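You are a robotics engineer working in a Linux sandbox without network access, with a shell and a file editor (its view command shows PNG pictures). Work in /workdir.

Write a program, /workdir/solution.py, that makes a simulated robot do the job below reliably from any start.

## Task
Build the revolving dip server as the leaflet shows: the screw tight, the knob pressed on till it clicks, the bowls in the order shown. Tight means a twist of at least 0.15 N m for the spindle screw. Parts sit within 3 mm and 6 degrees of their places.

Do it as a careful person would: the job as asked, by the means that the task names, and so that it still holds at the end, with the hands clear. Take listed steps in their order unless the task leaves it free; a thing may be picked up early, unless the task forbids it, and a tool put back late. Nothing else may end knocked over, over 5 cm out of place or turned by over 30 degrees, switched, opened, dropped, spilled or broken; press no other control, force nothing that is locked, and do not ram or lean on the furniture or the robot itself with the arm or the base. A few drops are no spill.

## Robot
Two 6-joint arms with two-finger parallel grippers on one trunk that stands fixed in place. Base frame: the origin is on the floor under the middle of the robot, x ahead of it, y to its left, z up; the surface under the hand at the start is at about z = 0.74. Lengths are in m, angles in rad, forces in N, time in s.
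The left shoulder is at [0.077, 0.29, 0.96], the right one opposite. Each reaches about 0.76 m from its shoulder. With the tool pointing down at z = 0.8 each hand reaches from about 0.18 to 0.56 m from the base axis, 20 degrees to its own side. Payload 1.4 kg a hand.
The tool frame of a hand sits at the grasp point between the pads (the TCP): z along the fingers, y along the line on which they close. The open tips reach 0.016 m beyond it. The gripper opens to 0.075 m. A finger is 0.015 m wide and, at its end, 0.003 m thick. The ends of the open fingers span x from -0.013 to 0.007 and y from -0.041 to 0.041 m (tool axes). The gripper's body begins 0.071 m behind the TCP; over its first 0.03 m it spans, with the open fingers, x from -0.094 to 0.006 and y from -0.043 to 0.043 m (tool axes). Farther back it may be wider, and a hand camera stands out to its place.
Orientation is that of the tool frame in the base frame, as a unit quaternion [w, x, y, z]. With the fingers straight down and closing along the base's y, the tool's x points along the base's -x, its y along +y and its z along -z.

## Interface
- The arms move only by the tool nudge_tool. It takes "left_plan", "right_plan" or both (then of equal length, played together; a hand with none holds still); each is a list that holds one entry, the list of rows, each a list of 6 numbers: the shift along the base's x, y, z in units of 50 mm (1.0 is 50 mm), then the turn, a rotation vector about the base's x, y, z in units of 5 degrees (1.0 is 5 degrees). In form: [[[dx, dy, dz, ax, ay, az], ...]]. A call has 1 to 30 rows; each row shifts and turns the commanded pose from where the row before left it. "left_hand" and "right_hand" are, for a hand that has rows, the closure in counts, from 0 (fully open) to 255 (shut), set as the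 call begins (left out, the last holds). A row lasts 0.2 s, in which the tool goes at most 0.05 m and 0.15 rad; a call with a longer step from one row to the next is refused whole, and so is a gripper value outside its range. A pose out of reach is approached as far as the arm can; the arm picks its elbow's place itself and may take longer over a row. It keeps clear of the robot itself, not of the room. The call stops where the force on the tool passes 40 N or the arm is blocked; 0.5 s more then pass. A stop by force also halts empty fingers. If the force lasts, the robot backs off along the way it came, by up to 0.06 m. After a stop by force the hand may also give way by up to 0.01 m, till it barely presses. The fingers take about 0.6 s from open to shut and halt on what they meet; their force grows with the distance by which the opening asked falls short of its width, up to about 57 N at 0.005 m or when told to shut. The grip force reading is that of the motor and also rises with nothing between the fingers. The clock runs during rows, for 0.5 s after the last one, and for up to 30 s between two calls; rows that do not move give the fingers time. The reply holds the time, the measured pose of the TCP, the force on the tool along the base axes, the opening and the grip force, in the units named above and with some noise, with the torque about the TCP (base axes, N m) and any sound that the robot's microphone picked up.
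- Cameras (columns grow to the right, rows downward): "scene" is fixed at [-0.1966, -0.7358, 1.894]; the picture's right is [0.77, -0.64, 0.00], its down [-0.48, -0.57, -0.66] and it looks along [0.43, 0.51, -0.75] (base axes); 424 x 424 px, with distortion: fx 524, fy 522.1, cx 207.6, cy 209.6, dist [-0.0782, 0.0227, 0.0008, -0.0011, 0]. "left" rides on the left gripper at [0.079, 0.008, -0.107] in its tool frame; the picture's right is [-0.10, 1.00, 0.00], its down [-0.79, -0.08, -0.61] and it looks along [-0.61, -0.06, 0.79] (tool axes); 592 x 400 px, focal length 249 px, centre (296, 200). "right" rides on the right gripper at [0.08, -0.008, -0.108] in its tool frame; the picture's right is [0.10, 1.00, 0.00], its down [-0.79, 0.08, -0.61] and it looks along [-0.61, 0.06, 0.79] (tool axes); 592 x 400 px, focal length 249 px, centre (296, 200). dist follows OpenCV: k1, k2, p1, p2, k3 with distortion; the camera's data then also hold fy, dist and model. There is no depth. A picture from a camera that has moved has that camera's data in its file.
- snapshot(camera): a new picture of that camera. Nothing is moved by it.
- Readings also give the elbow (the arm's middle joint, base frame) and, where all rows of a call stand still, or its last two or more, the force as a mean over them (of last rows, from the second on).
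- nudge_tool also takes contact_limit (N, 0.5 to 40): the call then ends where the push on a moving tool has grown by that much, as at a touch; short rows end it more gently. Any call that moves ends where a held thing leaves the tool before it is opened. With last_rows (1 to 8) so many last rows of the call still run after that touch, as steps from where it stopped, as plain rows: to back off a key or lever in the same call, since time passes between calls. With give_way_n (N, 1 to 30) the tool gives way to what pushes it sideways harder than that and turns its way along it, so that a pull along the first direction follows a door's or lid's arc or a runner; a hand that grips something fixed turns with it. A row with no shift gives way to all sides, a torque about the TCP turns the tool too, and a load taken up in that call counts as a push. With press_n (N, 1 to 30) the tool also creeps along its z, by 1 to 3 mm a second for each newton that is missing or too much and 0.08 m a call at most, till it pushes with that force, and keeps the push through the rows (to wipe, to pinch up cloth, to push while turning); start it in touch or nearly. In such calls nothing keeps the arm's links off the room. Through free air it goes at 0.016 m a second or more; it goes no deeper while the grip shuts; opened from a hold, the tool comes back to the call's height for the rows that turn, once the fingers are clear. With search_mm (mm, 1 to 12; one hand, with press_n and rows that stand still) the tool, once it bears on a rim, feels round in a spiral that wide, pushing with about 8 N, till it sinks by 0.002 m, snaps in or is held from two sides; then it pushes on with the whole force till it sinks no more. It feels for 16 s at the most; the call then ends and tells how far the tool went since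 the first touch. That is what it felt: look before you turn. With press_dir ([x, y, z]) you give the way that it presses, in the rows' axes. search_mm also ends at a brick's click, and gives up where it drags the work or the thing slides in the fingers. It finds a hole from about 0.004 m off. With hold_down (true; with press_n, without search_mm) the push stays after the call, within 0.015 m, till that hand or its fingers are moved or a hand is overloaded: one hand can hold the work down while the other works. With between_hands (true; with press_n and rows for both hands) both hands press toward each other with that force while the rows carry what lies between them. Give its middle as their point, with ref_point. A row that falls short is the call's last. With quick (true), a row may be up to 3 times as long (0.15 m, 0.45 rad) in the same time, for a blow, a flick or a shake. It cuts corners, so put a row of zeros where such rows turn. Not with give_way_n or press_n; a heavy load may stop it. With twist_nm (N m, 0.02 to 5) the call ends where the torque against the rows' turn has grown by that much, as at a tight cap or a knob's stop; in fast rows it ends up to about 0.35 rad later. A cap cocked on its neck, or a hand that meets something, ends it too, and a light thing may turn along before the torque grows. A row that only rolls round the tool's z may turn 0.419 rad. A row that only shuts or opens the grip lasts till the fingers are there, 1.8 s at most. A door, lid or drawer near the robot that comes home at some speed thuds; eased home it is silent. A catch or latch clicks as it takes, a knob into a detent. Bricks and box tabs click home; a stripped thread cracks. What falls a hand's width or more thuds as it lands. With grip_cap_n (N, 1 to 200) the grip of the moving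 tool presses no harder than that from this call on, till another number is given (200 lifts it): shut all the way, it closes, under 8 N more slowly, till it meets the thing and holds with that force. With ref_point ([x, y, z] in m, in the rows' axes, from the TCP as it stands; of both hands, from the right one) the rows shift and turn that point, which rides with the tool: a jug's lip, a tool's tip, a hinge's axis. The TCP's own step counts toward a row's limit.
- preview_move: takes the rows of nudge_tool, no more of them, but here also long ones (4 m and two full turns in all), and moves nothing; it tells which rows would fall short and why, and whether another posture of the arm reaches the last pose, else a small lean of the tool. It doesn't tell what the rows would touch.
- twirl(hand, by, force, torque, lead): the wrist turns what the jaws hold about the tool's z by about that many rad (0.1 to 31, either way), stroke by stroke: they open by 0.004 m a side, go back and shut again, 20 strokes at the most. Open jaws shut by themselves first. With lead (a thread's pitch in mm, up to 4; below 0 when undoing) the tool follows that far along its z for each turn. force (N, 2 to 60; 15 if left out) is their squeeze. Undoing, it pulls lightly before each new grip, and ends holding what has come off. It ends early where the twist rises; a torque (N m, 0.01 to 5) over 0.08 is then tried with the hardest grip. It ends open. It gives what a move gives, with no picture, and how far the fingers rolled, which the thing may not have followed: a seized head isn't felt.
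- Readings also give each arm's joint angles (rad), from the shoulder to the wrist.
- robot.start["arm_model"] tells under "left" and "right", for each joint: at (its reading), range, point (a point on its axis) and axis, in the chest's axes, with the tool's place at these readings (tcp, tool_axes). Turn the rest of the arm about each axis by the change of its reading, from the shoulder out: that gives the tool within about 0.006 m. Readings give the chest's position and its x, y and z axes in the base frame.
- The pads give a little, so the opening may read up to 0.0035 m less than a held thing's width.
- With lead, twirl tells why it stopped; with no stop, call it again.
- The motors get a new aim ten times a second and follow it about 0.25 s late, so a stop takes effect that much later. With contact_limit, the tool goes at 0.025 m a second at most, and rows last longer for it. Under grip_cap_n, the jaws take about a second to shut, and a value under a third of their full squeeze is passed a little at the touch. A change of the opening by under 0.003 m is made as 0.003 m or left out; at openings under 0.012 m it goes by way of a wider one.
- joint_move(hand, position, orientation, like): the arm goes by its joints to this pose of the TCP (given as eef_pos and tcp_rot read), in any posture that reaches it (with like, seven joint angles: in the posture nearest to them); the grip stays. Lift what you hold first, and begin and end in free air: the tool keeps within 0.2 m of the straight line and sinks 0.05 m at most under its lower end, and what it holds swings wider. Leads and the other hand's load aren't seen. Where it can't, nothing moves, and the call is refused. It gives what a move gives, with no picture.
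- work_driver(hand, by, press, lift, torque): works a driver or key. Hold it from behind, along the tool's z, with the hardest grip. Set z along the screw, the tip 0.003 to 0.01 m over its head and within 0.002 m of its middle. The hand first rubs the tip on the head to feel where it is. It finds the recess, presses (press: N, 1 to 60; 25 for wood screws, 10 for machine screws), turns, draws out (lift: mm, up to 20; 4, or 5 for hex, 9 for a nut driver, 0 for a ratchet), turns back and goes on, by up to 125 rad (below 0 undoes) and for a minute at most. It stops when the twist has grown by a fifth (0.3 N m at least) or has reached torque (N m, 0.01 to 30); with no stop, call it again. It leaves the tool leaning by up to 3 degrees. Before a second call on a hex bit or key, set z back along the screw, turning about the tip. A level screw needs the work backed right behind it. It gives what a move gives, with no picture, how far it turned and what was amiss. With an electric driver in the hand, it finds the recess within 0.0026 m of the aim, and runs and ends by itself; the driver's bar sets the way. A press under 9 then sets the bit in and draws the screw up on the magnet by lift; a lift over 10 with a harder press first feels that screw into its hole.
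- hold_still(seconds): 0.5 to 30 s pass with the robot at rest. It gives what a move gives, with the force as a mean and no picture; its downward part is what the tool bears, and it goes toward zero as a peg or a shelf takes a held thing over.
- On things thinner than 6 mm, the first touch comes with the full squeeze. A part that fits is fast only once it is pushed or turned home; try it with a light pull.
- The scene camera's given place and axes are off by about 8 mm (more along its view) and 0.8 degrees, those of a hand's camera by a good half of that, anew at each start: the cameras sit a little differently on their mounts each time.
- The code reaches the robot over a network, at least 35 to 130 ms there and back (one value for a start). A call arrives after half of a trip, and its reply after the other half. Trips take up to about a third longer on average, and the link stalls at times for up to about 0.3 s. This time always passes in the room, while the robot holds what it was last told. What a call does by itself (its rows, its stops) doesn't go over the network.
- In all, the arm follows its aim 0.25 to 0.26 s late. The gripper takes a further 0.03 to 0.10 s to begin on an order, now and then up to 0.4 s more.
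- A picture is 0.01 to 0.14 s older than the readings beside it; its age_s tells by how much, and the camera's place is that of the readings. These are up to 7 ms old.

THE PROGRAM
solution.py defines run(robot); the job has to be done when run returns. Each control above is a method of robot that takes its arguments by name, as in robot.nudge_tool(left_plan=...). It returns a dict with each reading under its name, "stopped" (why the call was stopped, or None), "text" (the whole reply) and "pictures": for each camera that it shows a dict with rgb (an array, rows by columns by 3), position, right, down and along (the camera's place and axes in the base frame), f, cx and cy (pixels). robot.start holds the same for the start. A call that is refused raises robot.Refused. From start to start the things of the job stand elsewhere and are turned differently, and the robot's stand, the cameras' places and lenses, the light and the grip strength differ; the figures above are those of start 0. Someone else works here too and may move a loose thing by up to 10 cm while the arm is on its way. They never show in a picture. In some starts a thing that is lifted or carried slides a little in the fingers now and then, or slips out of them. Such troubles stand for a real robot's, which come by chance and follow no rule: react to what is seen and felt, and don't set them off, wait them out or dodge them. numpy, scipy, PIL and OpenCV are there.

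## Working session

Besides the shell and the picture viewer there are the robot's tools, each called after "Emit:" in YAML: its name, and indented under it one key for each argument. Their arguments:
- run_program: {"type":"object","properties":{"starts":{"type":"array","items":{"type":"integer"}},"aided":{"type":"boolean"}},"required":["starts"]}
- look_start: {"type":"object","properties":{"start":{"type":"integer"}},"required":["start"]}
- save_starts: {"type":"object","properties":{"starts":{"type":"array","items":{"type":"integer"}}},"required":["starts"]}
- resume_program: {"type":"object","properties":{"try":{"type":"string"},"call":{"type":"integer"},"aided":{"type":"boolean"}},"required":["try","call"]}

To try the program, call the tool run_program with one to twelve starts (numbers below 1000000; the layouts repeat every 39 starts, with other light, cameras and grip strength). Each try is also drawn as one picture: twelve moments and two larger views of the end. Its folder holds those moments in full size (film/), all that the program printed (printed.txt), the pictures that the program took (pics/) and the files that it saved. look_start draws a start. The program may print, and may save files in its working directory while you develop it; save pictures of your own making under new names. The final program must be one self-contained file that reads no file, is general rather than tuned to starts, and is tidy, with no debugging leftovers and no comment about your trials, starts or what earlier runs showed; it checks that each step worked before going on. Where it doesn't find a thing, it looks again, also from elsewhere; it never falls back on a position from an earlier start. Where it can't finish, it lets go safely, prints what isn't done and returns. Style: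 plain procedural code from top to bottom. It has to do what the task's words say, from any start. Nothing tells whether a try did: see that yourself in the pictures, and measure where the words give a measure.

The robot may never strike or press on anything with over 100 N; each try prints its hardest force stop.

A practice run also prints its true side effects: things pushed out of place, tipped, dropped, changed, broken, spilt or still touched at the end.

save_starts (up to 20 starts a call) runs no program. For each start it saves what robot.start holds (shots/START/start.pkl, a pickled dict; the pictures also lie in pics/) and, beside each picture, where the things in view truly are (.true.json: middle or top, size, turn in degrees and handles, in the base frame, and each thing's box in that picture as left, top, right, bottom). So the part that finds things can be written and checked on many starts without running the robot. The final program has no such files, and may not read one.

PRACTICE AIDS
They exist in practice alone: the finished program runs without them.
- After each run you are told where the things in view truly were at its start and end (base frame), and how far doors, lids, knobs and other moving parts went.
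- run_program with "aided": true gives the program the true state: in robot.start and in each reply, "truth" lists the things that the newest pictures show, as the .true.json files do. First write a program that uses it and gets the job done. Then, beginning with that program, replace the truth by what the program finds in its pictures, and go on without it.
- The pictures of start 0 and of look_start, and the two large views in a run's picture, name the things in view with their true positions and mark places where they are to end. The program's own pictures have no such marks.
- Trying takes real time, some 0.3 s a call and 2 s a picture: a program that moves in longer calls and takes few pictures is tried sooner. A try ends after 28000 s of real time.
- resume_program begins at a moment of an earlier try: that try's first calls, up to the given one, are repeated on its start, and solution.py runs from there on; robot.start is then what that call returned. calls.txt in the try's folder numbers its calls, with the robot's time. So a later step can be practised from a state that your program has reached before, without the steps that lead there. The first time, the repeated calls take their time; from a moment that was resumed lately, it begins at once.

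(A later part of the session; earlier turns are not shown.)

View /workdir/v/a.png

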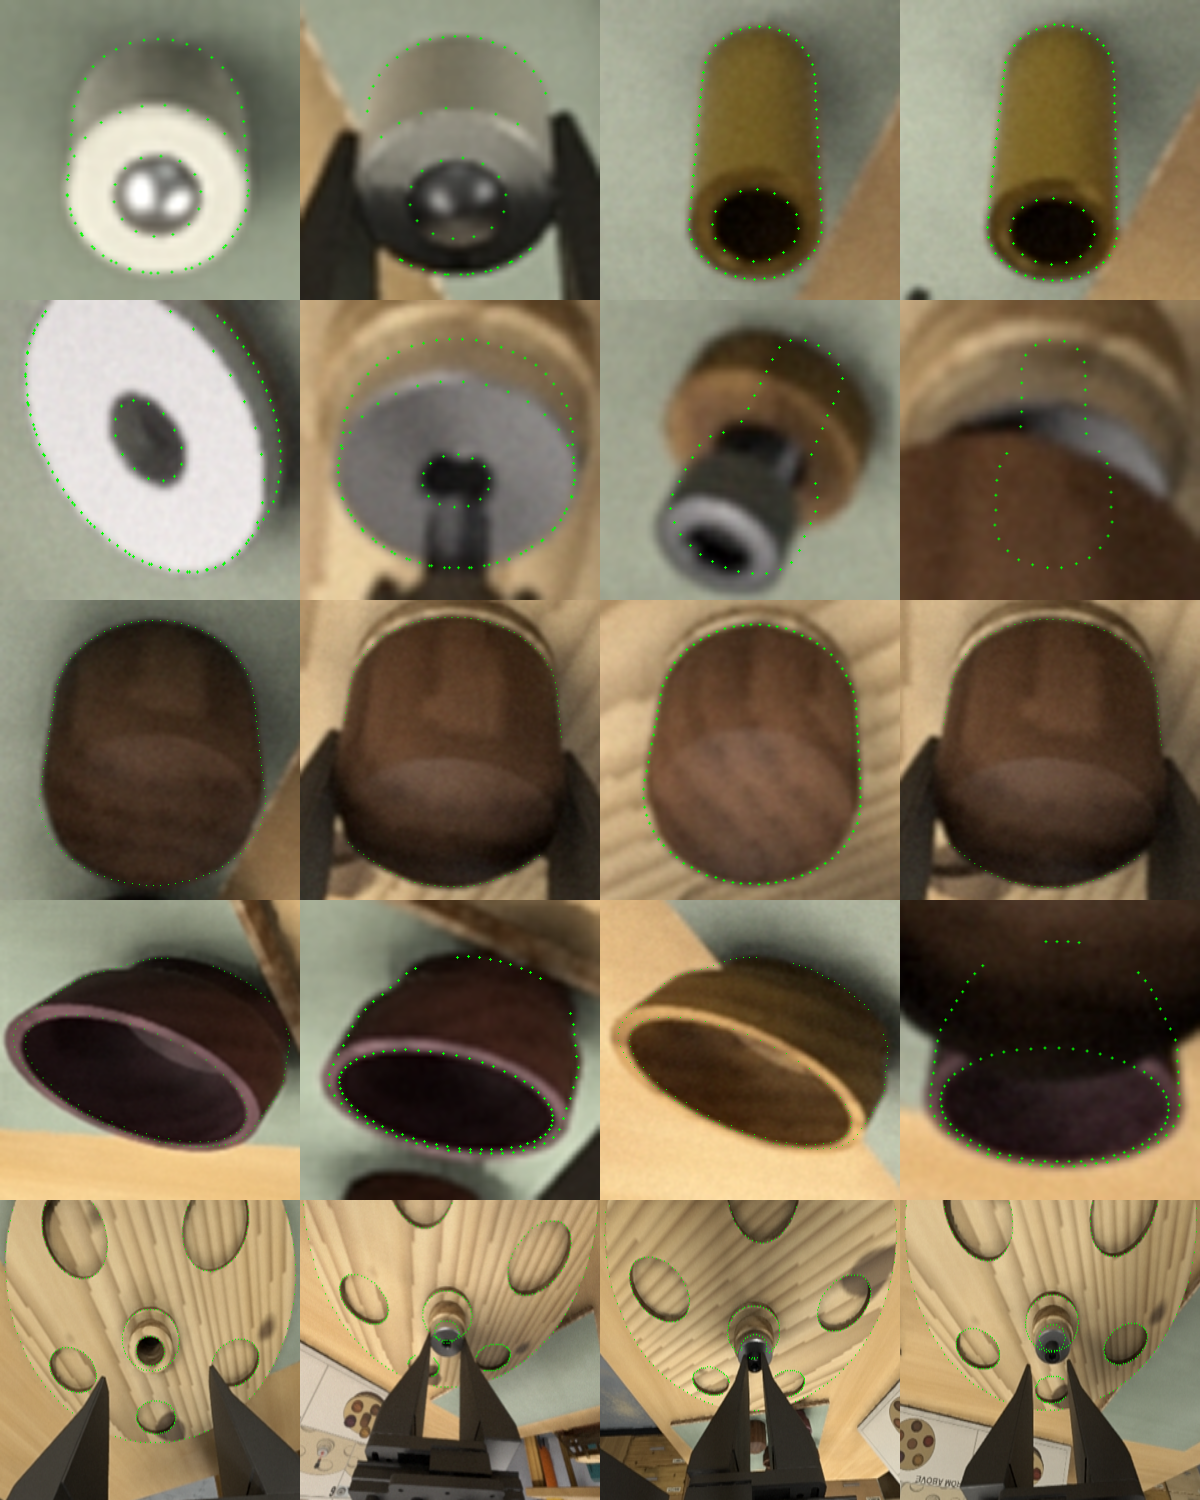

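```bash
cd /workdir && ls && ls src runs && wc -l src/* && cat build.sh && cat src/a_arm.py src/b_move.py
```

```text
an1.py
an2.py
an3.py
an4.py
build.sh
err.py
fing.py
fit0.py
leaf.py
mont.py
off.py
pics
runs
runs_006_start0.pkl
runs_006_start9.pkl
shots
shp.py
solution.py
src
start0
survey.py
survey2.py
t.py
up.py
v
runs:
002_start1
004_start0
005_start0
006_start0
006_start9
007_start0
008_start0
008_start13
008_start15
008_start17
008_start22
008_start24
008_start30
008_start34
008_start36
008_start5
009_start22
009_start36
010_start22
011_start22
012_start22
013_start22
014_start22
015_start22
016_start22

src:
a_arm.py
b_move.py
c_see.py
d_cal.py
dev.py
dev0.py
dev1.py
kin.py
state22.py
x1.py
x2.py
x3.py
x4.py
xlib.py
  160 src/a_arm.py
   94 src/b_move.py
  196 src/c_see.py
  175 src/d_cal.py
   66 src/dev.py
   43 src/dev0.py
   35 src/dev1.py
   34 src/kin.py
    1 src/state22.py
   13 src/x1.py
   56 src/x2.py
   66 src/x3.py
   85 src/x4.py
   56 src/xlib.py
 1080 total
#!/bin/bash
# usage: build.sh x1  -> dev build
cat src/[a-h]_*.py src/dev.py src/$1.py > solution.py; python3 -c "import solution"
"""Builds the revolving dip server: glides, bush, top, washer, screw, knob, bowls."""
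from types import SimpleNamespace as Bag

import cv2
import numpy as np
from scipy.optimize import least_squares
from scipy.spatial.transform import Rotation

W = Bag()  # what the program knows about the robot and the table


class Unfinished(Exception):
    """A step could not be done."""


# ---------------------------------------------------------------- geometry

UP = np.array([0.0, 0.0, 1.0])
DOWN = np.diag([-1.0, 1.0, -1.0])
DEG = np.pi / 180
TABLE, MAT = 0.740, 0.749


def turn(vector):
    return cv2.Rodrigues(np.asarray(vector, float))[0]


def turn_vector(R):
    return Rotation.from_matrix(R).as_rotvec()


def rx(a):
    c, s = np.cos(a), np.sin(a)
    return np.array([[1, 0, 0], [0, c, -s], [0, s, c]])


def ry(a):
    c, s = np.cos(a), np.sin(a)
    return np.array([[c, 0, s], [0, 1, 0], [-s, 0, c]])


def rz(a):
    c, s = np.cos(a), np.sin(a)
    return np.array([[c, -s, 0], [s, c, 0], [0, 0, 1]])


def norm(v):
    return float(np.linalg.norm(v))


def unit(v):
    return np.asarray(v, float) / max(norm(v), 1e-12)


def wrap(a, period=2 * np.pi):
    return (a + period / 2) % period - period / 2


def heading(a):
    return np.array([np.cos(a), np.sin(a), 0.0])


def at_height(p, z):
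    return np.array([p[0], p[1], z])


def apart(p, q):
    return float(np.hypot(p[0] - q[0], p[1] - q[1]))


def attitude(yaw, tilt):
    """Tool axes with level jaws: the camera trails along yaw, the fingers lean forward by tilt."""
    return rz(yaw) @ ry(-tilt) @ DOWN


# ---------------------------------------------------------------- arm model

SIDE = {"left": 1, "right": -1}
UPPER, FORE, BEND, WRIST, HAND, ASIDE = 0.264, 0.2522, 0.2402, 0.074, 0.166, 0.0444
JOINT_LOW = np.array([-2.0, -1.3, 0.55, -1.38, -1.35, -1.88])
JOINT_HIGH = np.array([2.0, 1.9, 2.85, 1.39, 1.35, 1.88])


def shoulder(hand):
    return np.array([0.06, 0.3 * SIDE[hand], 0.96])


def bearing(hand, p):
    d = p - shoulder(hand)
    return np.arctan2(d[1], d[0])


def forward(hand, q):
    """Tool pose at joint angles (yaw, shoulder, elbow, pitch, swing, roll)."""
    plane, fore = rz(q[0]), q[1] + q[2] - BEND
    pitch = plane @ ry(q[1] + q[2] + q[3] - np.pi)
    R = pitch @ rx(q[4]) @ rz(q[5]) @ DOWN
    wrist = [0.02 + UPPER * np.sin(q[1]) + FORE * np.sin(fore), 0, UPPER * np.cos(q[1]) + FORE * np.cos(fore)]
    return shoulder(hand) + plane @ wrist - WRIST * pitch[:, 2] + R @ [ASIDE, 0, HAND], R


def inverse(hand, p, R):
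    """Joint angles for a tool pose; a stretched arm where the pose is too far."""
    w = p - R @ [ASIDE, 0, HAND] - shoulder(hand)
    yaw = np.arctan2(w[1], w[0])
    M = rz(-yaw) @ R @ DOWN
    pitch = np.arctan2(M[0, 2], M[2, 2])
    r, z = np.hypot(w[0], w[1]) - 0.02 + WRIST * np.sin(pitch), w[2] + WRIST * np.cos(pitch)
    elbow = np.arccos(np.clip((r * r + z * z - UPPER ** 2 - FORE ** 2) / (2 * UPPER * FORE), -1, 1))
    lift = np.arctan2(r, z) - np.arctan2(FORE * np.sin(elbow), UPPER + FORE * np.cos(elbow))
    return np.array([yaw, lift, elbow + BEND, pitch + np.pi - lift - elbow - BEND,
                     -np.arcsin(np.clip(M[1, 2], -1, 1)), np.arctan2(M[1, 0], M[1, 1])])


def joint_error(q, model):
    """True less read joint angles: six offsets, and sag under the arm's weight."""
    pitch = np.sin(q[1] + q[2] + q[3] - np.pi)
    upper, fore = np.sin(q[1]) - 0.6, np.sin(q[1] + q[2] - BEND) - 0.9
    sag = model[6:10] * [upper + 0.5 * fore - 0.15 * pitch, fore - 0.3 * pitch, -pitch, -np.sin(q[4])]
    return model[:6] + np.r_[0, sag, 0]


def motor_angles(hand, p, R):
    """What the motors must read for the tool to be truly at this pose."""
    q = inverse(hand, p, R)
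    return q - joint_error(q, W.arm[hand].model)


def slack(hand, p, R):
    """How far the nearest joint is from its limit at this pose; below zero it is out of reach."""
    q = inverse(hand, p, R)
    motors = q - joint_error(q, W.arm[hand].model)
    return min((motors - JOINT_LOW).min(), (JOINT_HIGH - motors).min(), q[2] - JOINT_LOW[2])


def read_angles(hand):
    a, s = W.reply[hand + "_joint angles"], SIDE[hand]
    return np.array([-s * a[0], a[1], a[3], a[4], s * (a[5] - np.pi / 2), s * a[6]])


def read_pose(hand):
    w, x, y, z = W.reply[hand + "_tcp_rot"]
    return np.array(W.reply[hand + "_eef_pos"]), Rotation.from_quat([x, y, z, w]).as_matrix()


def corrected(hand, q, p, R, model):
    """Carries a pose that was read at joint angles q over to where it truly is."""
    p0, R0 = forward(hand, q)
    p1, R1 = forward(hand, q + joint_error(q, model))
    return p1 + R1 @ R0.T @ (p - p0), R1 @ R0.T @ R


def tool_pose(hand):
    return corrected(hand, read_angles(hand), *read_pose(hand), W.arm[hand].model)


def opening(hand):
    return W.reply[hand + "_grip_width"]


# ---------------------------------------------------------------- motion

def send(hand, rows, width=None, **options):
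    """One nudge_tool call; rows are shifts in m and turns in rad."""
    options[hand + "_plan"] = [[[float(v) for v in np.r_[r[:3] / 0.05, r[3:] / (5 * DEG)]] for r in rows]]
    if width is not None:
        options[hand + "_hand"] = int(round(255 * (1 - np.clip(width / 0.075, 0, 1))))
    W.reply = W.robot.nudge_tool(**options)
    arm = W.arm[hand]
    if W.reply["stopped"] or "out of reach" in W.reply["text"] or "press_n" in options:
        arm.command = read_pose(hand)
    else:
        for r in rows:
            arm.command = arm.command[0] + r[:3], turn(r[3:]) @ arm.command[1]
    return W.reply


def still(count):
    return [np.zeros(6)] * count


def rows_to(start, goal, pace):
    shift, spin = goal[0] - start[0], turn_vector(goal[1] @ start[1].T)
    count = int(max(1, np.ceil(norm(shift) / pace), np.ceil(norm(spin) / min(0.12, 4 * pace))))
    return [np.r_[shift, spin] / count] * count


def slide(hand, p, R, pace=0.02, **options):
    """Moves the tool along a straight line to a true pose."""
    rows = rows_to(W.arm[hand].command, forward(hand, motor_angles(hand, p, R)), pace)
    for i in range(0, len(rows), 30):
        if send(hand, rows[i:i + 30], **options)["stopped"]:
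            break
    return W.reply


def swing(hand, p, R):
    """Moves the tool by the arm's joints to a true pose, through free air."""
    q, s = motor_angles(hand, p, R), SIDE[hand]
    goal = forward(hand, q)
    W.reply = W.robot.joint_move(
        hand=hand, position=goal[0].tolist(), orientation=np.roll(Rotation.from_matrix(goal[1]).as_quat(), 1).tolist(),
        like=[float(v) for v in (-s * q[0], q[1], 0, q[2], q[3], s * q[4] + np.pi / 2, s * q[5])])
    W.arm[hand].command = read_pose(hand) if W.reply["stopped"] else goal
    return W.reply


def park(hand):
    swing(hand, np.array([0.27, 0.37 * SIDE[hand], 0.96]), attitude(0, 5 * DEG))


def angles_of(R):
    yaw = np.arctan2(-R[0, 1], R[1, 1])
    return yaw, np.arctan2(heading(yaw) @ R[:, 2], -R[2, 2])


def follow(hand, poses, pace=0.04, **options):
    """Moves the tool through true poses."""
    last, rows = W.arm[hand].command, []
    for p, R in poses:
        goal = forward(hand, motor_angles(hand, p, R))
        rows += rows_to(last, goal, pace)
        last = goal
    for i in range(0, len(rows), 30):
        if send(hand, rows[i:i + 30], **options)["stopped"]:
            break
    return W.reply


def pulled_in(hand, p, R):
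    """The place nearest to p, toward the shoulder, that the tool reaches."""
    for back in np.arange(0, 0.15, 0.004):
        q = p - back * heading(bearing(hand, p))
        if slack(hand, q, R) > -0.01:
            return q
    return p


def arc(hand, start, goal, floor):
    """Poses on a way round the shoulder from one pose to another, no lower than floor."""
    ends = []
    for p, R in (start, goal):
        yaw, tilt = angles_of(R)
        ends.append(np.array([bearing(hand, p), apart(p, shoulder(hand)), max(p[2], floor), wrap(yaw - bearing(hand, p)), tilt]))
    change = ends[1] - ends[0]
    count = int(max(norm(change[:3] * [max(ends[0][1], ends[1][1]), 1, 1]) / 0.038, norm([change[0] + change[3], change[4]]) / 0.115)) + 1
    poses = []
    for s in np.linspace(0, 1, count + 1):
        a, r, z, veer, tilt = ends[0] + s * change
        R = attitude(a + veer, tilt)
        poses.append((pulled_in(hand, at_height(shoulder(hand) + r * heading(a), z), R), R))
    return poses
```

```bash
cd /workdir && cat src/c_see.py src/d_cal.py
```

```text
# ---------------------------------------------------------------- pictures and outlines

FINGER = np.array([[-55.1, 2.6, -39.5], [-17.1, 0.1, 3.0], [-4.8, 0, 15.9], [5.8, 0, 15.7], [5.8, 2.6, 15.7],
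                   [5.6, 7.5, -10.7], [5.5, 21.5, -43.5]]) / 1000
FINGER_ROOT = np.array([[6, 30, -62], [6, 0, -66], [-75, 0, -66]]) / 1000


def place_camera(view, model):
    """True pose of the camera in a view; the model's last six numbers are its mount's error."""
    p, R = corrected(view.hand, view.q, *view.tool, model)
    return p + R @ (view.mount[0] + model[10:13]), R @ turn(model[13:16]) @ view.mount[1]


def look(hand):
    """Takes a picture with a hand's camera."""
    send(hand, still(1))
    picture = W.robot.snapshot(camera=hand)["pictures"][hand]
    p, R = read_pose(hand)
    axes = np.array([picture["right"], picture["down"], picture["along"]]).T
    view = Bag(hand=hand, q=read_angles(hand), tool=(p, R), width=opening(hand), rgb=picture["rgb"], f=picture["f"],
               mount=(R.T @ (picture["position"] - p), R.T @ axes),
               centre=np.array([picture["cx"] - 0.5, picture["cy"] - 0.5]))
    develop(view)
    return view


def develop(view):
    """Adds to a view its true camera pose, a smoothed picture and the mask of the hand's own parts."""
    model = W.arm[view.hand].model
    view.eye = place_camera(view, model)
    view.grip = corrected(view.hand, view.q, *view.tool, model)
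    view.image = cv2.GaussianBlur(np.sqrt(view.rgb.astype(np.float32) / 255), (0, 0), 0.6)
    view.hidden = np.zeros(view.rgb.shape[:2], np.uint8)
    view.hidden[275:] = 1
    for side in (-1, 1):
        points = (np.vstack([FINGER, FINGER_ROOT]) + [0, view.width / 2, 0]) * [1, side, 1]
        uv = project(view, view.grip[0] + points @ view.grip[1].T)
        for part in (uv[[0, 1, 2, 3, 4, 5, 8, 9]], uv[[0, 5, 6, 7, 8, 9]]):
            cv2.fillConvexPoly(view.hidden, cv2.convexHull(np.round(part).astype(np.int32)), 1)
    view.hidden = cv2.dilate(view.hidden, np.ones((7, 7), np.uint8))


def project(view, points, eye=None):
    p, R = view.eye if eye is None else eye
    d = (points - p) @ R
    return view.centre + view.f * d[..., :2] / np.maximum(d[..., 2:], 1e-3)


def on_plane(view, uv, z):
    """Where the rays of pixels meet a level plane."""
    xy = (np.asarray(uv, float) - view.centre) / view.f
    ray = np.concatenate([xy, np.ones_like(xy[..., :1])], -1) @ view.eye[1].T
    return view.eye[0] + ray * (z - view.eye[0][2]) / np.minimum(ray[..., 2:], -1e-3)


def sample(image, uv, method=cv2.INTER_LINEAR):
    grid = np.clip(uv, -9, 999).astype(np.float32).reshape(-1, uv.shape[-2], 2)
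    out = cv2.remap(image, grid, None, method, borderMode=cv2.BORDER_REPLICATE)
    return out.reshape(uv.shape[:-1] + image.shape[2:])


def visible(view, uv):
    height, width = view.hidden.shape
    inside = (uv[..., 0] > 2) & (uv[..., 0] < width - 3) & (uv[..., 1] > 2) & (uv[..., 1] < height - 3)
    return inside & (sample(view.hidden, uv, cv2.INTER_NEAREST) == 0)


def find_edges(image, uv, normal, polarity, reach):
    """Offset along each normal, in pixels, of the best edge nearby, and its strength."""
    s = np.arange(-reach - 1, reach + 1.01, 0.5)
    line = sample(image, uv[:, None] + s[:, None] * normal[:, None], cv2.INTER_CUBIC)
    step = line[:, 2:] - line[:, :-2]
    strength = np.linalg.norm(step, axis=2) * (step.sum(2) * polarity[:, None] >= 0)
    s, row = s[1:-1], np.arange(len(uv))
    k = np.argmax((strength * np.exp(-0.5 * (s / reach) ** 2))[:, 1:-1], 1) + 1
    a, b, c = strength[row, k - 1], strength[row, k], strength[row, k + 1]
    return s[k] + 0.5 * np.clip(0.5 * (a - c) / np.minimum(a - 2 * b + c, -1e-9), -1, 1), b


def circle(radius, z, count=36, x=0.0, y=0.0):
    a = (np.arange(count) + 0.5) * 2 * np.pi / count
    return np.c_[x + radius * np.cos(a), y + radius * np.sin(a), np.full(count, z)]


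def silhouette(view, profile, pose):
    """Corners of the outline of a convex turned body, given as (radius, height) pairs."""
    points = pose[0] + np.vstack([circle(r, z, 48) for r, z in profile]) @ pose[1].T
    return points[cv2.convexHull(project(view, points).astype(np.float32), returnPoints=False)[:, 0]]


def covered(uv, corners):
    """Which pixels lie inside a convex outline, or within a pixel of it."""
    along = np.roll(corners, -1, 0) - corners
    normal = np.c_[along[:, 1], -along[:, 0]] / np.maximum(np.linalg.norm(along, axis=1), 1e-9)[:, None]
    return (np.einsum("ijk,jk->ij", uv[:, None] - corners, normal) < 1).all(1)


def outline(view, shape, pose):
    """Points on the edges that a part shows at a pose, their normals in the picture, and their polarity.

    A shape has bodies (convex profiles, the foremost first) and rings (x, y, radius, z, polarity, behind):
    circles on faces that look along its axis, which the bodies hide if behind is set.
    """
    corners = [silhouette(view, profile, pose) for profile in shape.bodies]
    hulls = [project(view, c) for c in corners]
    points, tangents, signs = [np.zeros((0, 3))], [np.zeros((0, 3))], [np.zeros(0)]
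    for i, (c, hull) in enumerate(zip(corners, hulls)):
        length = np.r_[0, np.cumsum(np.linalg.norm(np.roll(hull, -1, 0) - hull, axis=1))]
        s = np.linspace(0, length[-1], int(np.clip(length[-1] / 2.5, 16, 130)), endpoint=False)
        k = np.searchsorted(length, s, "right") - 1
        along = (np.roll(c, -1, 0) - c)[k]
        p = c[k] + along * ((s - length[k]) / (length[k + 1] - length[k]))[:, None]
        keep = np.ones(len(p), bool)
        for other in hulls[:i] + hulls[i + 1:]:
            keep &= ~covered(project(view, p), other)
        points.append(p[keep]), tangents.append(along[keep]), signs.append(np.full(keep.sum(), shape.polarity))
    for x, y, radius, z, polarity, behind in shape.rings:
        if (view.eye[0] - pose[0]) @ pose[1][:, 2] < z + 0.01:
            continue
        p = pose[0] + circle(radius, z, int(np.clip(radius * 2400, 14, 120)), x, y) @ pose[1].T
        keep = np.ones(len(p), bool)
        for hull in hulls if behind else []:
            keep &= ~covered(project(view, p), hull)
        along = np.roll(p, 1, 0) - np.roll(p, -1, 0)
        points.append(p[keep]), tangents.append(along[keep]), signs.append(np.full(keep.sum(), polarity))
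    points, tangents = np.vstack(points), np.vstack(tangents)
    uv = project(view, points)
    t = project(view, points + 0.01 * tangents) - uv
    normal = np.c_[t[:, 1], -t[:, 0]] / np.maximum(np.linalg.norm(t, axis=1), 1e-9)[:, None]
    keep = visible(view, uv) if len(uv) else np.zeros(0, bool)
    return points[keep], normal[keep], np.concatenate(signs)[keep]


def edge_jacobian(view, points, normal, pivot):
    """Pixels along the normals for each m of shift and each rad of turn about the pivot."""
    d = (points - view.eye[0]) @ view.eye[1]
    pull = np.c_[normal, -(normal * d[:, :2]).sum(1) / d[:, 2]] * view.f / d[:, 2:] @ view.eye[1].T
    return np.c_[pull, np.cross(points - pivot, pull)]


def fit(view, shape, pose, doubt, reaches=(4, 3, 2, 2, 1.5)):
    """Moves a part's outline onto the picture's edges. Doubt: how far the given pose may be off, by axis."""
    p, R = pose
    prior = 1 / np.asarray(doubt, float) ** 2
    for reach in reaches:
        points, normal, polarity = outline(view, shape, (p, R))
        if len(points) < 10:
            return Bag(p=pose[0], R=pose[1], score=0.0, count=0, spread=np.asarray(doubt, float))
        offset, strength = find_edges(view.image, project(view, points), normal, polarity, reach)
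        J = edge_jacobian(view, points, normal, p)
        moved, step = np.r_[p - pose[0], turn_vector(R @ pose[1].T)], np.zeros(6)
        for scale in (reach, reach / 2, reach / 4, reach / 5):
            weight = np.clip(strength / 0.04, 0, 1) / (1 + ((offset - J @ step) / scale) ** 2) / (0.4 * reach) ** 2
            H = (J.T * weight) @ J + np.diag(prior)
            step = np.linalg.solve(H, (J.T * weight) @ offset - prior * moved)
        p, R = p + step[:3], turn(step[3:]) @ R
    agree = (abs(offset - J @ step) < 0.7) & (strength > 0.015)
    return Bag(p=p, R=R, score=float(agree.mean()), count=int(agree.sum()), spread=np.sqrt(np.diag(np.linalg.inv(H))))


def edge_match(view, shape, pose, shifts):
    """For each shift of a part, how well its outline lies on edges of the picture."""
    points, normal, polarity = outline(view, shape, pose)
    if len(points) < 10:
        return np.zeros(len(shifts))
    image = cv2.GaussianBlur(view.image, (0, 0), 1.0)
    uv = project(view, points + shifts[:, None])
    step = sample(image, uv + normal) - sample(image, uv - normal)
    strength = np.linalg.norm(step, axis=2) * (step.sum(2) * polarity >= 0)
    return (np.sqrt(np.minimum(strength, 0.15)) * visible(view, uv)).mean(1)


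def lattice(span, pitch, heights=(0.0,)):
    s = np.arange(-span, span + pitch / 2, pitch)
    return np.stack(np.meshgrid(s, s, heights), -1).reshape(-1, 3)


def plan_view(view, xs, ys, z):
    """The picture laid out on a level grid, and where on it the camera sees."""
    grid = np.stack(np.broadcast_arrays(xs[:, None], ys[None, :], z), -1)
    uv = project(view, grid)
    steep = np.linalg.norm(grid - view.eye[0], axis=2) < 2.3 * (view.eye[0][2] - z)
    return sample(view.rgb, uv).astype(np.float32) + 4, visible(view, uv) & steep


def disc(radius, inner=-1.0):
    s = np.arange(-int(radius), int(radius) + 1)
    r = np.hypot(s[:, None], s)
    mask = ((r <= radius) & (r > inner)).astype(np.float32)
    return mask / mask.sum()


def average(values, kernel):
    return cv2.filter2D(values.astype(np.float32), -1, kernel, borderType=cv2.BORDER_CONSTANT)


# ---------------------------------------------------------------- calibration on the server base

BASE_FACE, SPINDLE_TOP = 0.021, 0.064
POCKETS = [0.070 * heading(k * np.pi / 3) for k in range(6)]
BASE_RIM = Bag(bodies=[[(0.1, 0.0), (0.1, BASE_FACE)]], rings=[], polarity=1)
BASE_POCKETS = Bag(bodies=[], rings=[(p[0], p[1], 0.0112, BASE_FACE, 1, False) for p in POCKETS], polarity=1)
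BASE = Bag(bodies=BASE_RIM.bodies, rings=BASE_POCKETS.rings + [(0, 0, 0.0068, SPINDLE_TOP, -1, False)], polarity=1)
MODEL_MEAN = np.zeros(16)
MODEL_DOUBT = np.array([15, 40, 50, 60, 25, 35, 15, 15, 12, 8, 4, 3, 4.5, 5, 5, 5]) / 1000


def calibrate_mount(hand, view):
    """Finds how the camera sits on the hand from the outline of the open fingers."""
    points, tangents = [], []
    for side in (-1, 1):
        corners = (FINGER + [0, view.width / 2, 0]) * [1, side, 1]
        for a, b, count in zip(corners, corners[1:], (16, 6, 5, 2, 14, 14)):
            points += [a + (b - a) * (i + 0.5) / count for i in range(count)]
            tangents += [side * 1e-4 * unit(b - a)] * count
    points, tangents = np.array(points), np.array(tangents)

    def seen(x):
        eye = view.mount[0] + x[:3], turn(x[3:]) @ view.mount[1]
        uv = project(view, points, eye)
        t = project(view, points + tangents, eye) - uv
        return uv, np.c_[t[:, 1], -t[:, 0]] / np.linalg.norm(t, axis=1)[:, None]

    shifts = lattice(0.012, 0.001, np.arange(-0.012, 0.0121, 0.002))
    uv, normal = project(view, points - shifts[:, None], view.mount), seen(np.zeros(6))[1]
    light = cv2.GaussianBlur(np.log(view.image.sum(2) + 0.1), (0, 0), 1.5)
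    contrast = np.clip(sample(light, uv + normal) - sample(light, uv - normal), -0.25, 0.25)
    x = np.r_[shifts[contrast.sum(1).argmax()], 0, 0, 0]
    for reach in (4, 3, 2, 2):
        uv, normal = seen(x)
        offset, strength = find_edges(view.image, uv, normal, np.ones(len(uv)), reach)
        goal, weight = uv + offset[:, None] * normal, np.clip(strength / 0.1, 0, 1) / 0.4
        result = least_squares(lambda x: np.r_[((seen(x)[0] - goal) * normal).sum(1) * weight, x / MODEL_DOUBT[10:]],
                               x, loss="soft_l1", x_scale=1e-3)
        x = result.x
    if np.mean((abs(offset) < 0.7) & (strength > 0.04)) < 0.7:
        return False
    arm = W.arm[hand]
    arm.mount, arm.mount_weight = x, np.linalg.cholesky(result.jac.T @ result.jac).T
    arm.model[10:] = x
    develop(view)
    return True


def spot_base(view):
    """Rough place of the dark round base in a picture, or None."""
    xs, ys = np.arange(0.1, 0.85, 0.004), np.arange(-0.4, 0.5, 0.004)
    rgb, seen = plan_view(view, xs, ys, TABLE + BASE_FACE)
    if seen.sum() < 500:
        return None
    light = rgb.sum(2)
    brown = (light < 0.68 * np.percentile(light[seen], 80)) & (rgb[..., 0] > 1.1 * rgb[..., 1]) & seen
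    core, collar = disc(22), disc(33, 28)
    share = average(seen, core)
    match = average(brown, core) / (share + 0.1) - average(brown, collar) / (average(seen, collar) + 0.1)
    i, j = np.unravel_index(np.argmax(match), match.shape)
    return np.array([xs[i], ys[j], TABLE]) if match[i, j] > 0.55 else None


def fit_base(view, p, span=0.03):
    """Full pose of the empty base as this picture has it, or None."""
    shifts = lattice(span, 0.002, span * np.array([-0.7, -0.35, 0, 0.35, 0.7]))
    p = p + shifts[edge_match(view, BASE_RIM, (p, np.eye(3)), shifts).argmax()]
    rim = fit(view, BASE_RIM, (p, np.eye(3)), [0.02] * 3 + [span, span, 1e-3], (8, 6, 4, 3))
    shifts, yaws = lattice(0.006, 0.0015), np.arange(0, 60, 2) * DEG
    match = np.array([edge_match(view, BASE_POCKETS, (rim.p, rim.R @ rz(a)), shifts) for a in yaws])
    i, j = np.unravel_index(match.argmax(), match.shape)
    found = fit(view, BASE, (rim.p + shifts[j] / 2, rim.R @ rz(yaws[i])), [0.02] * 3 + [0.1] * 3, (6, 4, 3, 2, 2, 1.5))
    return found if found.score > 0.6 and found.count > 130 else None


def update_models():
    """Fits both arms' errors and the base's places to all sightings of the base."""
    def misfit(x):
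        models = {"left": x[:16], "right": x[16:32]}
        out = []
        for view, p, R, place in W.sightings:
            eye = place_camera(view, models[view.hand])
            bx, by, yaw = x[32 + 3 * place:35 + 3 * place]
            spin = turn_vector(eye[1] @ R @ rz(-yaw - np.pi / 3 * np.round(
                (np.arctan2(*(eye[1] @ R)[1::-1, 0]) - yaw) / (np.pi / 3))))
            out += [(eye[0] + eye[1] @ p - [bx, by, TABLE]) / 0.001, spin / 0.004]
        for hand, model in models.items():
            arm = W.arm[hand]
            out += [(model - MODEL_MEAN)[:10] / MODEL_DOUBT[:10], arm.mount_weight @ (model[10:] - arm.mount)]
        return np.concatenate(out)

    start = np.r_[W.arm["left"].model, W.arm["right"].model, np.ravel(W.places)]
    x = least_squares(misfit, start, x_scale=0.01, max_nfev=12).x
    W.arm["left"].model, W.arm["right"].model, W.places = x[:16], x[16:32], list(x[32:].reshape(-1, 3))
    W.base, W.base_yaw = at_height(W.places[-1], TABLE), W.places[-1][2]


def add_sighting(view, found):
    p, R = view.eye
    W.sightings.append((view, R.T @ (found.p - p), R.T @ found.R, len(W.places) - 1))
    update_models()


def viewpoint(target, distance, yaw, tilt):
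    """Tool pose that shows a point in the clear part of the picture, above the fingers."""
    R = attitude(yaw, tilt)
    return target - R @ (distance * np.array([-0.35, 0, 0.937]) + [0.079, 0, -0.107]), R


def overlook(hand, target, distance, veer=0.0, least_tilt=0.0):
    """Takes a picture of a point from as steeply above as the arm can, high over all things."""
    for back in (0, 0.03, 0.06, 0.1, 0.15, 0.2):
        aim = target - back * heading(bearing(hand, target))
        for tilt in np.arange(least_tilt, 36 * DEG, 5 * DEG):
            p, R = viewpoint(aim, distance, bearing(hand, target) + veer, tilt)
            p[2] = max(p[2], 0.89)
            if slack(hand, p, R) > 0 and p[0] > 0.17 and p[0] - 0.1 * R[0, 2] + 0.08 * R[0, 0] > 0.12:
                swing(hand, p, R)
                return look(hand)
    return None


def find_base():
    """Looks about with each hand in turn till the base is seen whole."""
    for x, y in ((0.46, 0.05), (0.58, 0.05), (0.36, 0.05), (0.5, 0.2), (0.5, -0.1)):
        for hand in SIDE:
            target = np.array([x, y, TABLE])
            for _ in range(2):
                view = overlook(hand, target, 0.3)
                target = spot_base(view) if view else None
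                found = fit_base(view, target) if target is not None else None
                if found:
                    W.places.append(np.r_[found.p[:2], np.arctan2(found.R[1, 0], found.R[0, 0])])
                    add_sighting(view, found)
                    return hand
                if target is None:
                    break
            park(hand)
    raise Unfinished("the server base was not found")


def calibrate_arm(hand, stations):
    """Looks at the base from several sides to learn where the hand truly is."""
    good = 0
    for distance, veer, tilt in stations:
        view = overlook(hand, W.base + 0.02 * UP, distance, veer * DEG, tilt * DEG)
        if view is None:
            continue
        known = sum(s[0].hand == hand for s in W.sightings) > 1
        guess = W.base if known else spot_base(view)
        found = fit_base(view, guess, 0.016 if known else 0.03) if guess is not None else None
        if found:
            add_sighting(view, found)
            good += 1
    if good < 2:
        raise Unfinished(f"the {hand} arm could not be calibrated on the base")


def begin(robot):
    """Parks both hands and calibrates their cameras."""
    W.robot, W.reply, W.sightings, W.places = robot, robot.start, [], []
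    W.arm = {hand: Bag(command=read_pose(hand), model=MODEL_MEAN.copy(), mount=np.zeros(6),
                       mount_weight=np.diag(1 / MODEL_DOUBT[10:])) for hand in SIDE}
    for hand in SIDE:
        park(hand)
    for hand in SIDE:
        for x in (0.42, 0.5, 0.36):
            view = overlook(hand, np.array([x, 0.3 * SIDE[hand], TABLE]), 0.3)
            if view and calibrate_mount(hand, view):
                break
        else:
            raise Unfinished(f"the {hand} fingers were not made out")
        park(hand)
```

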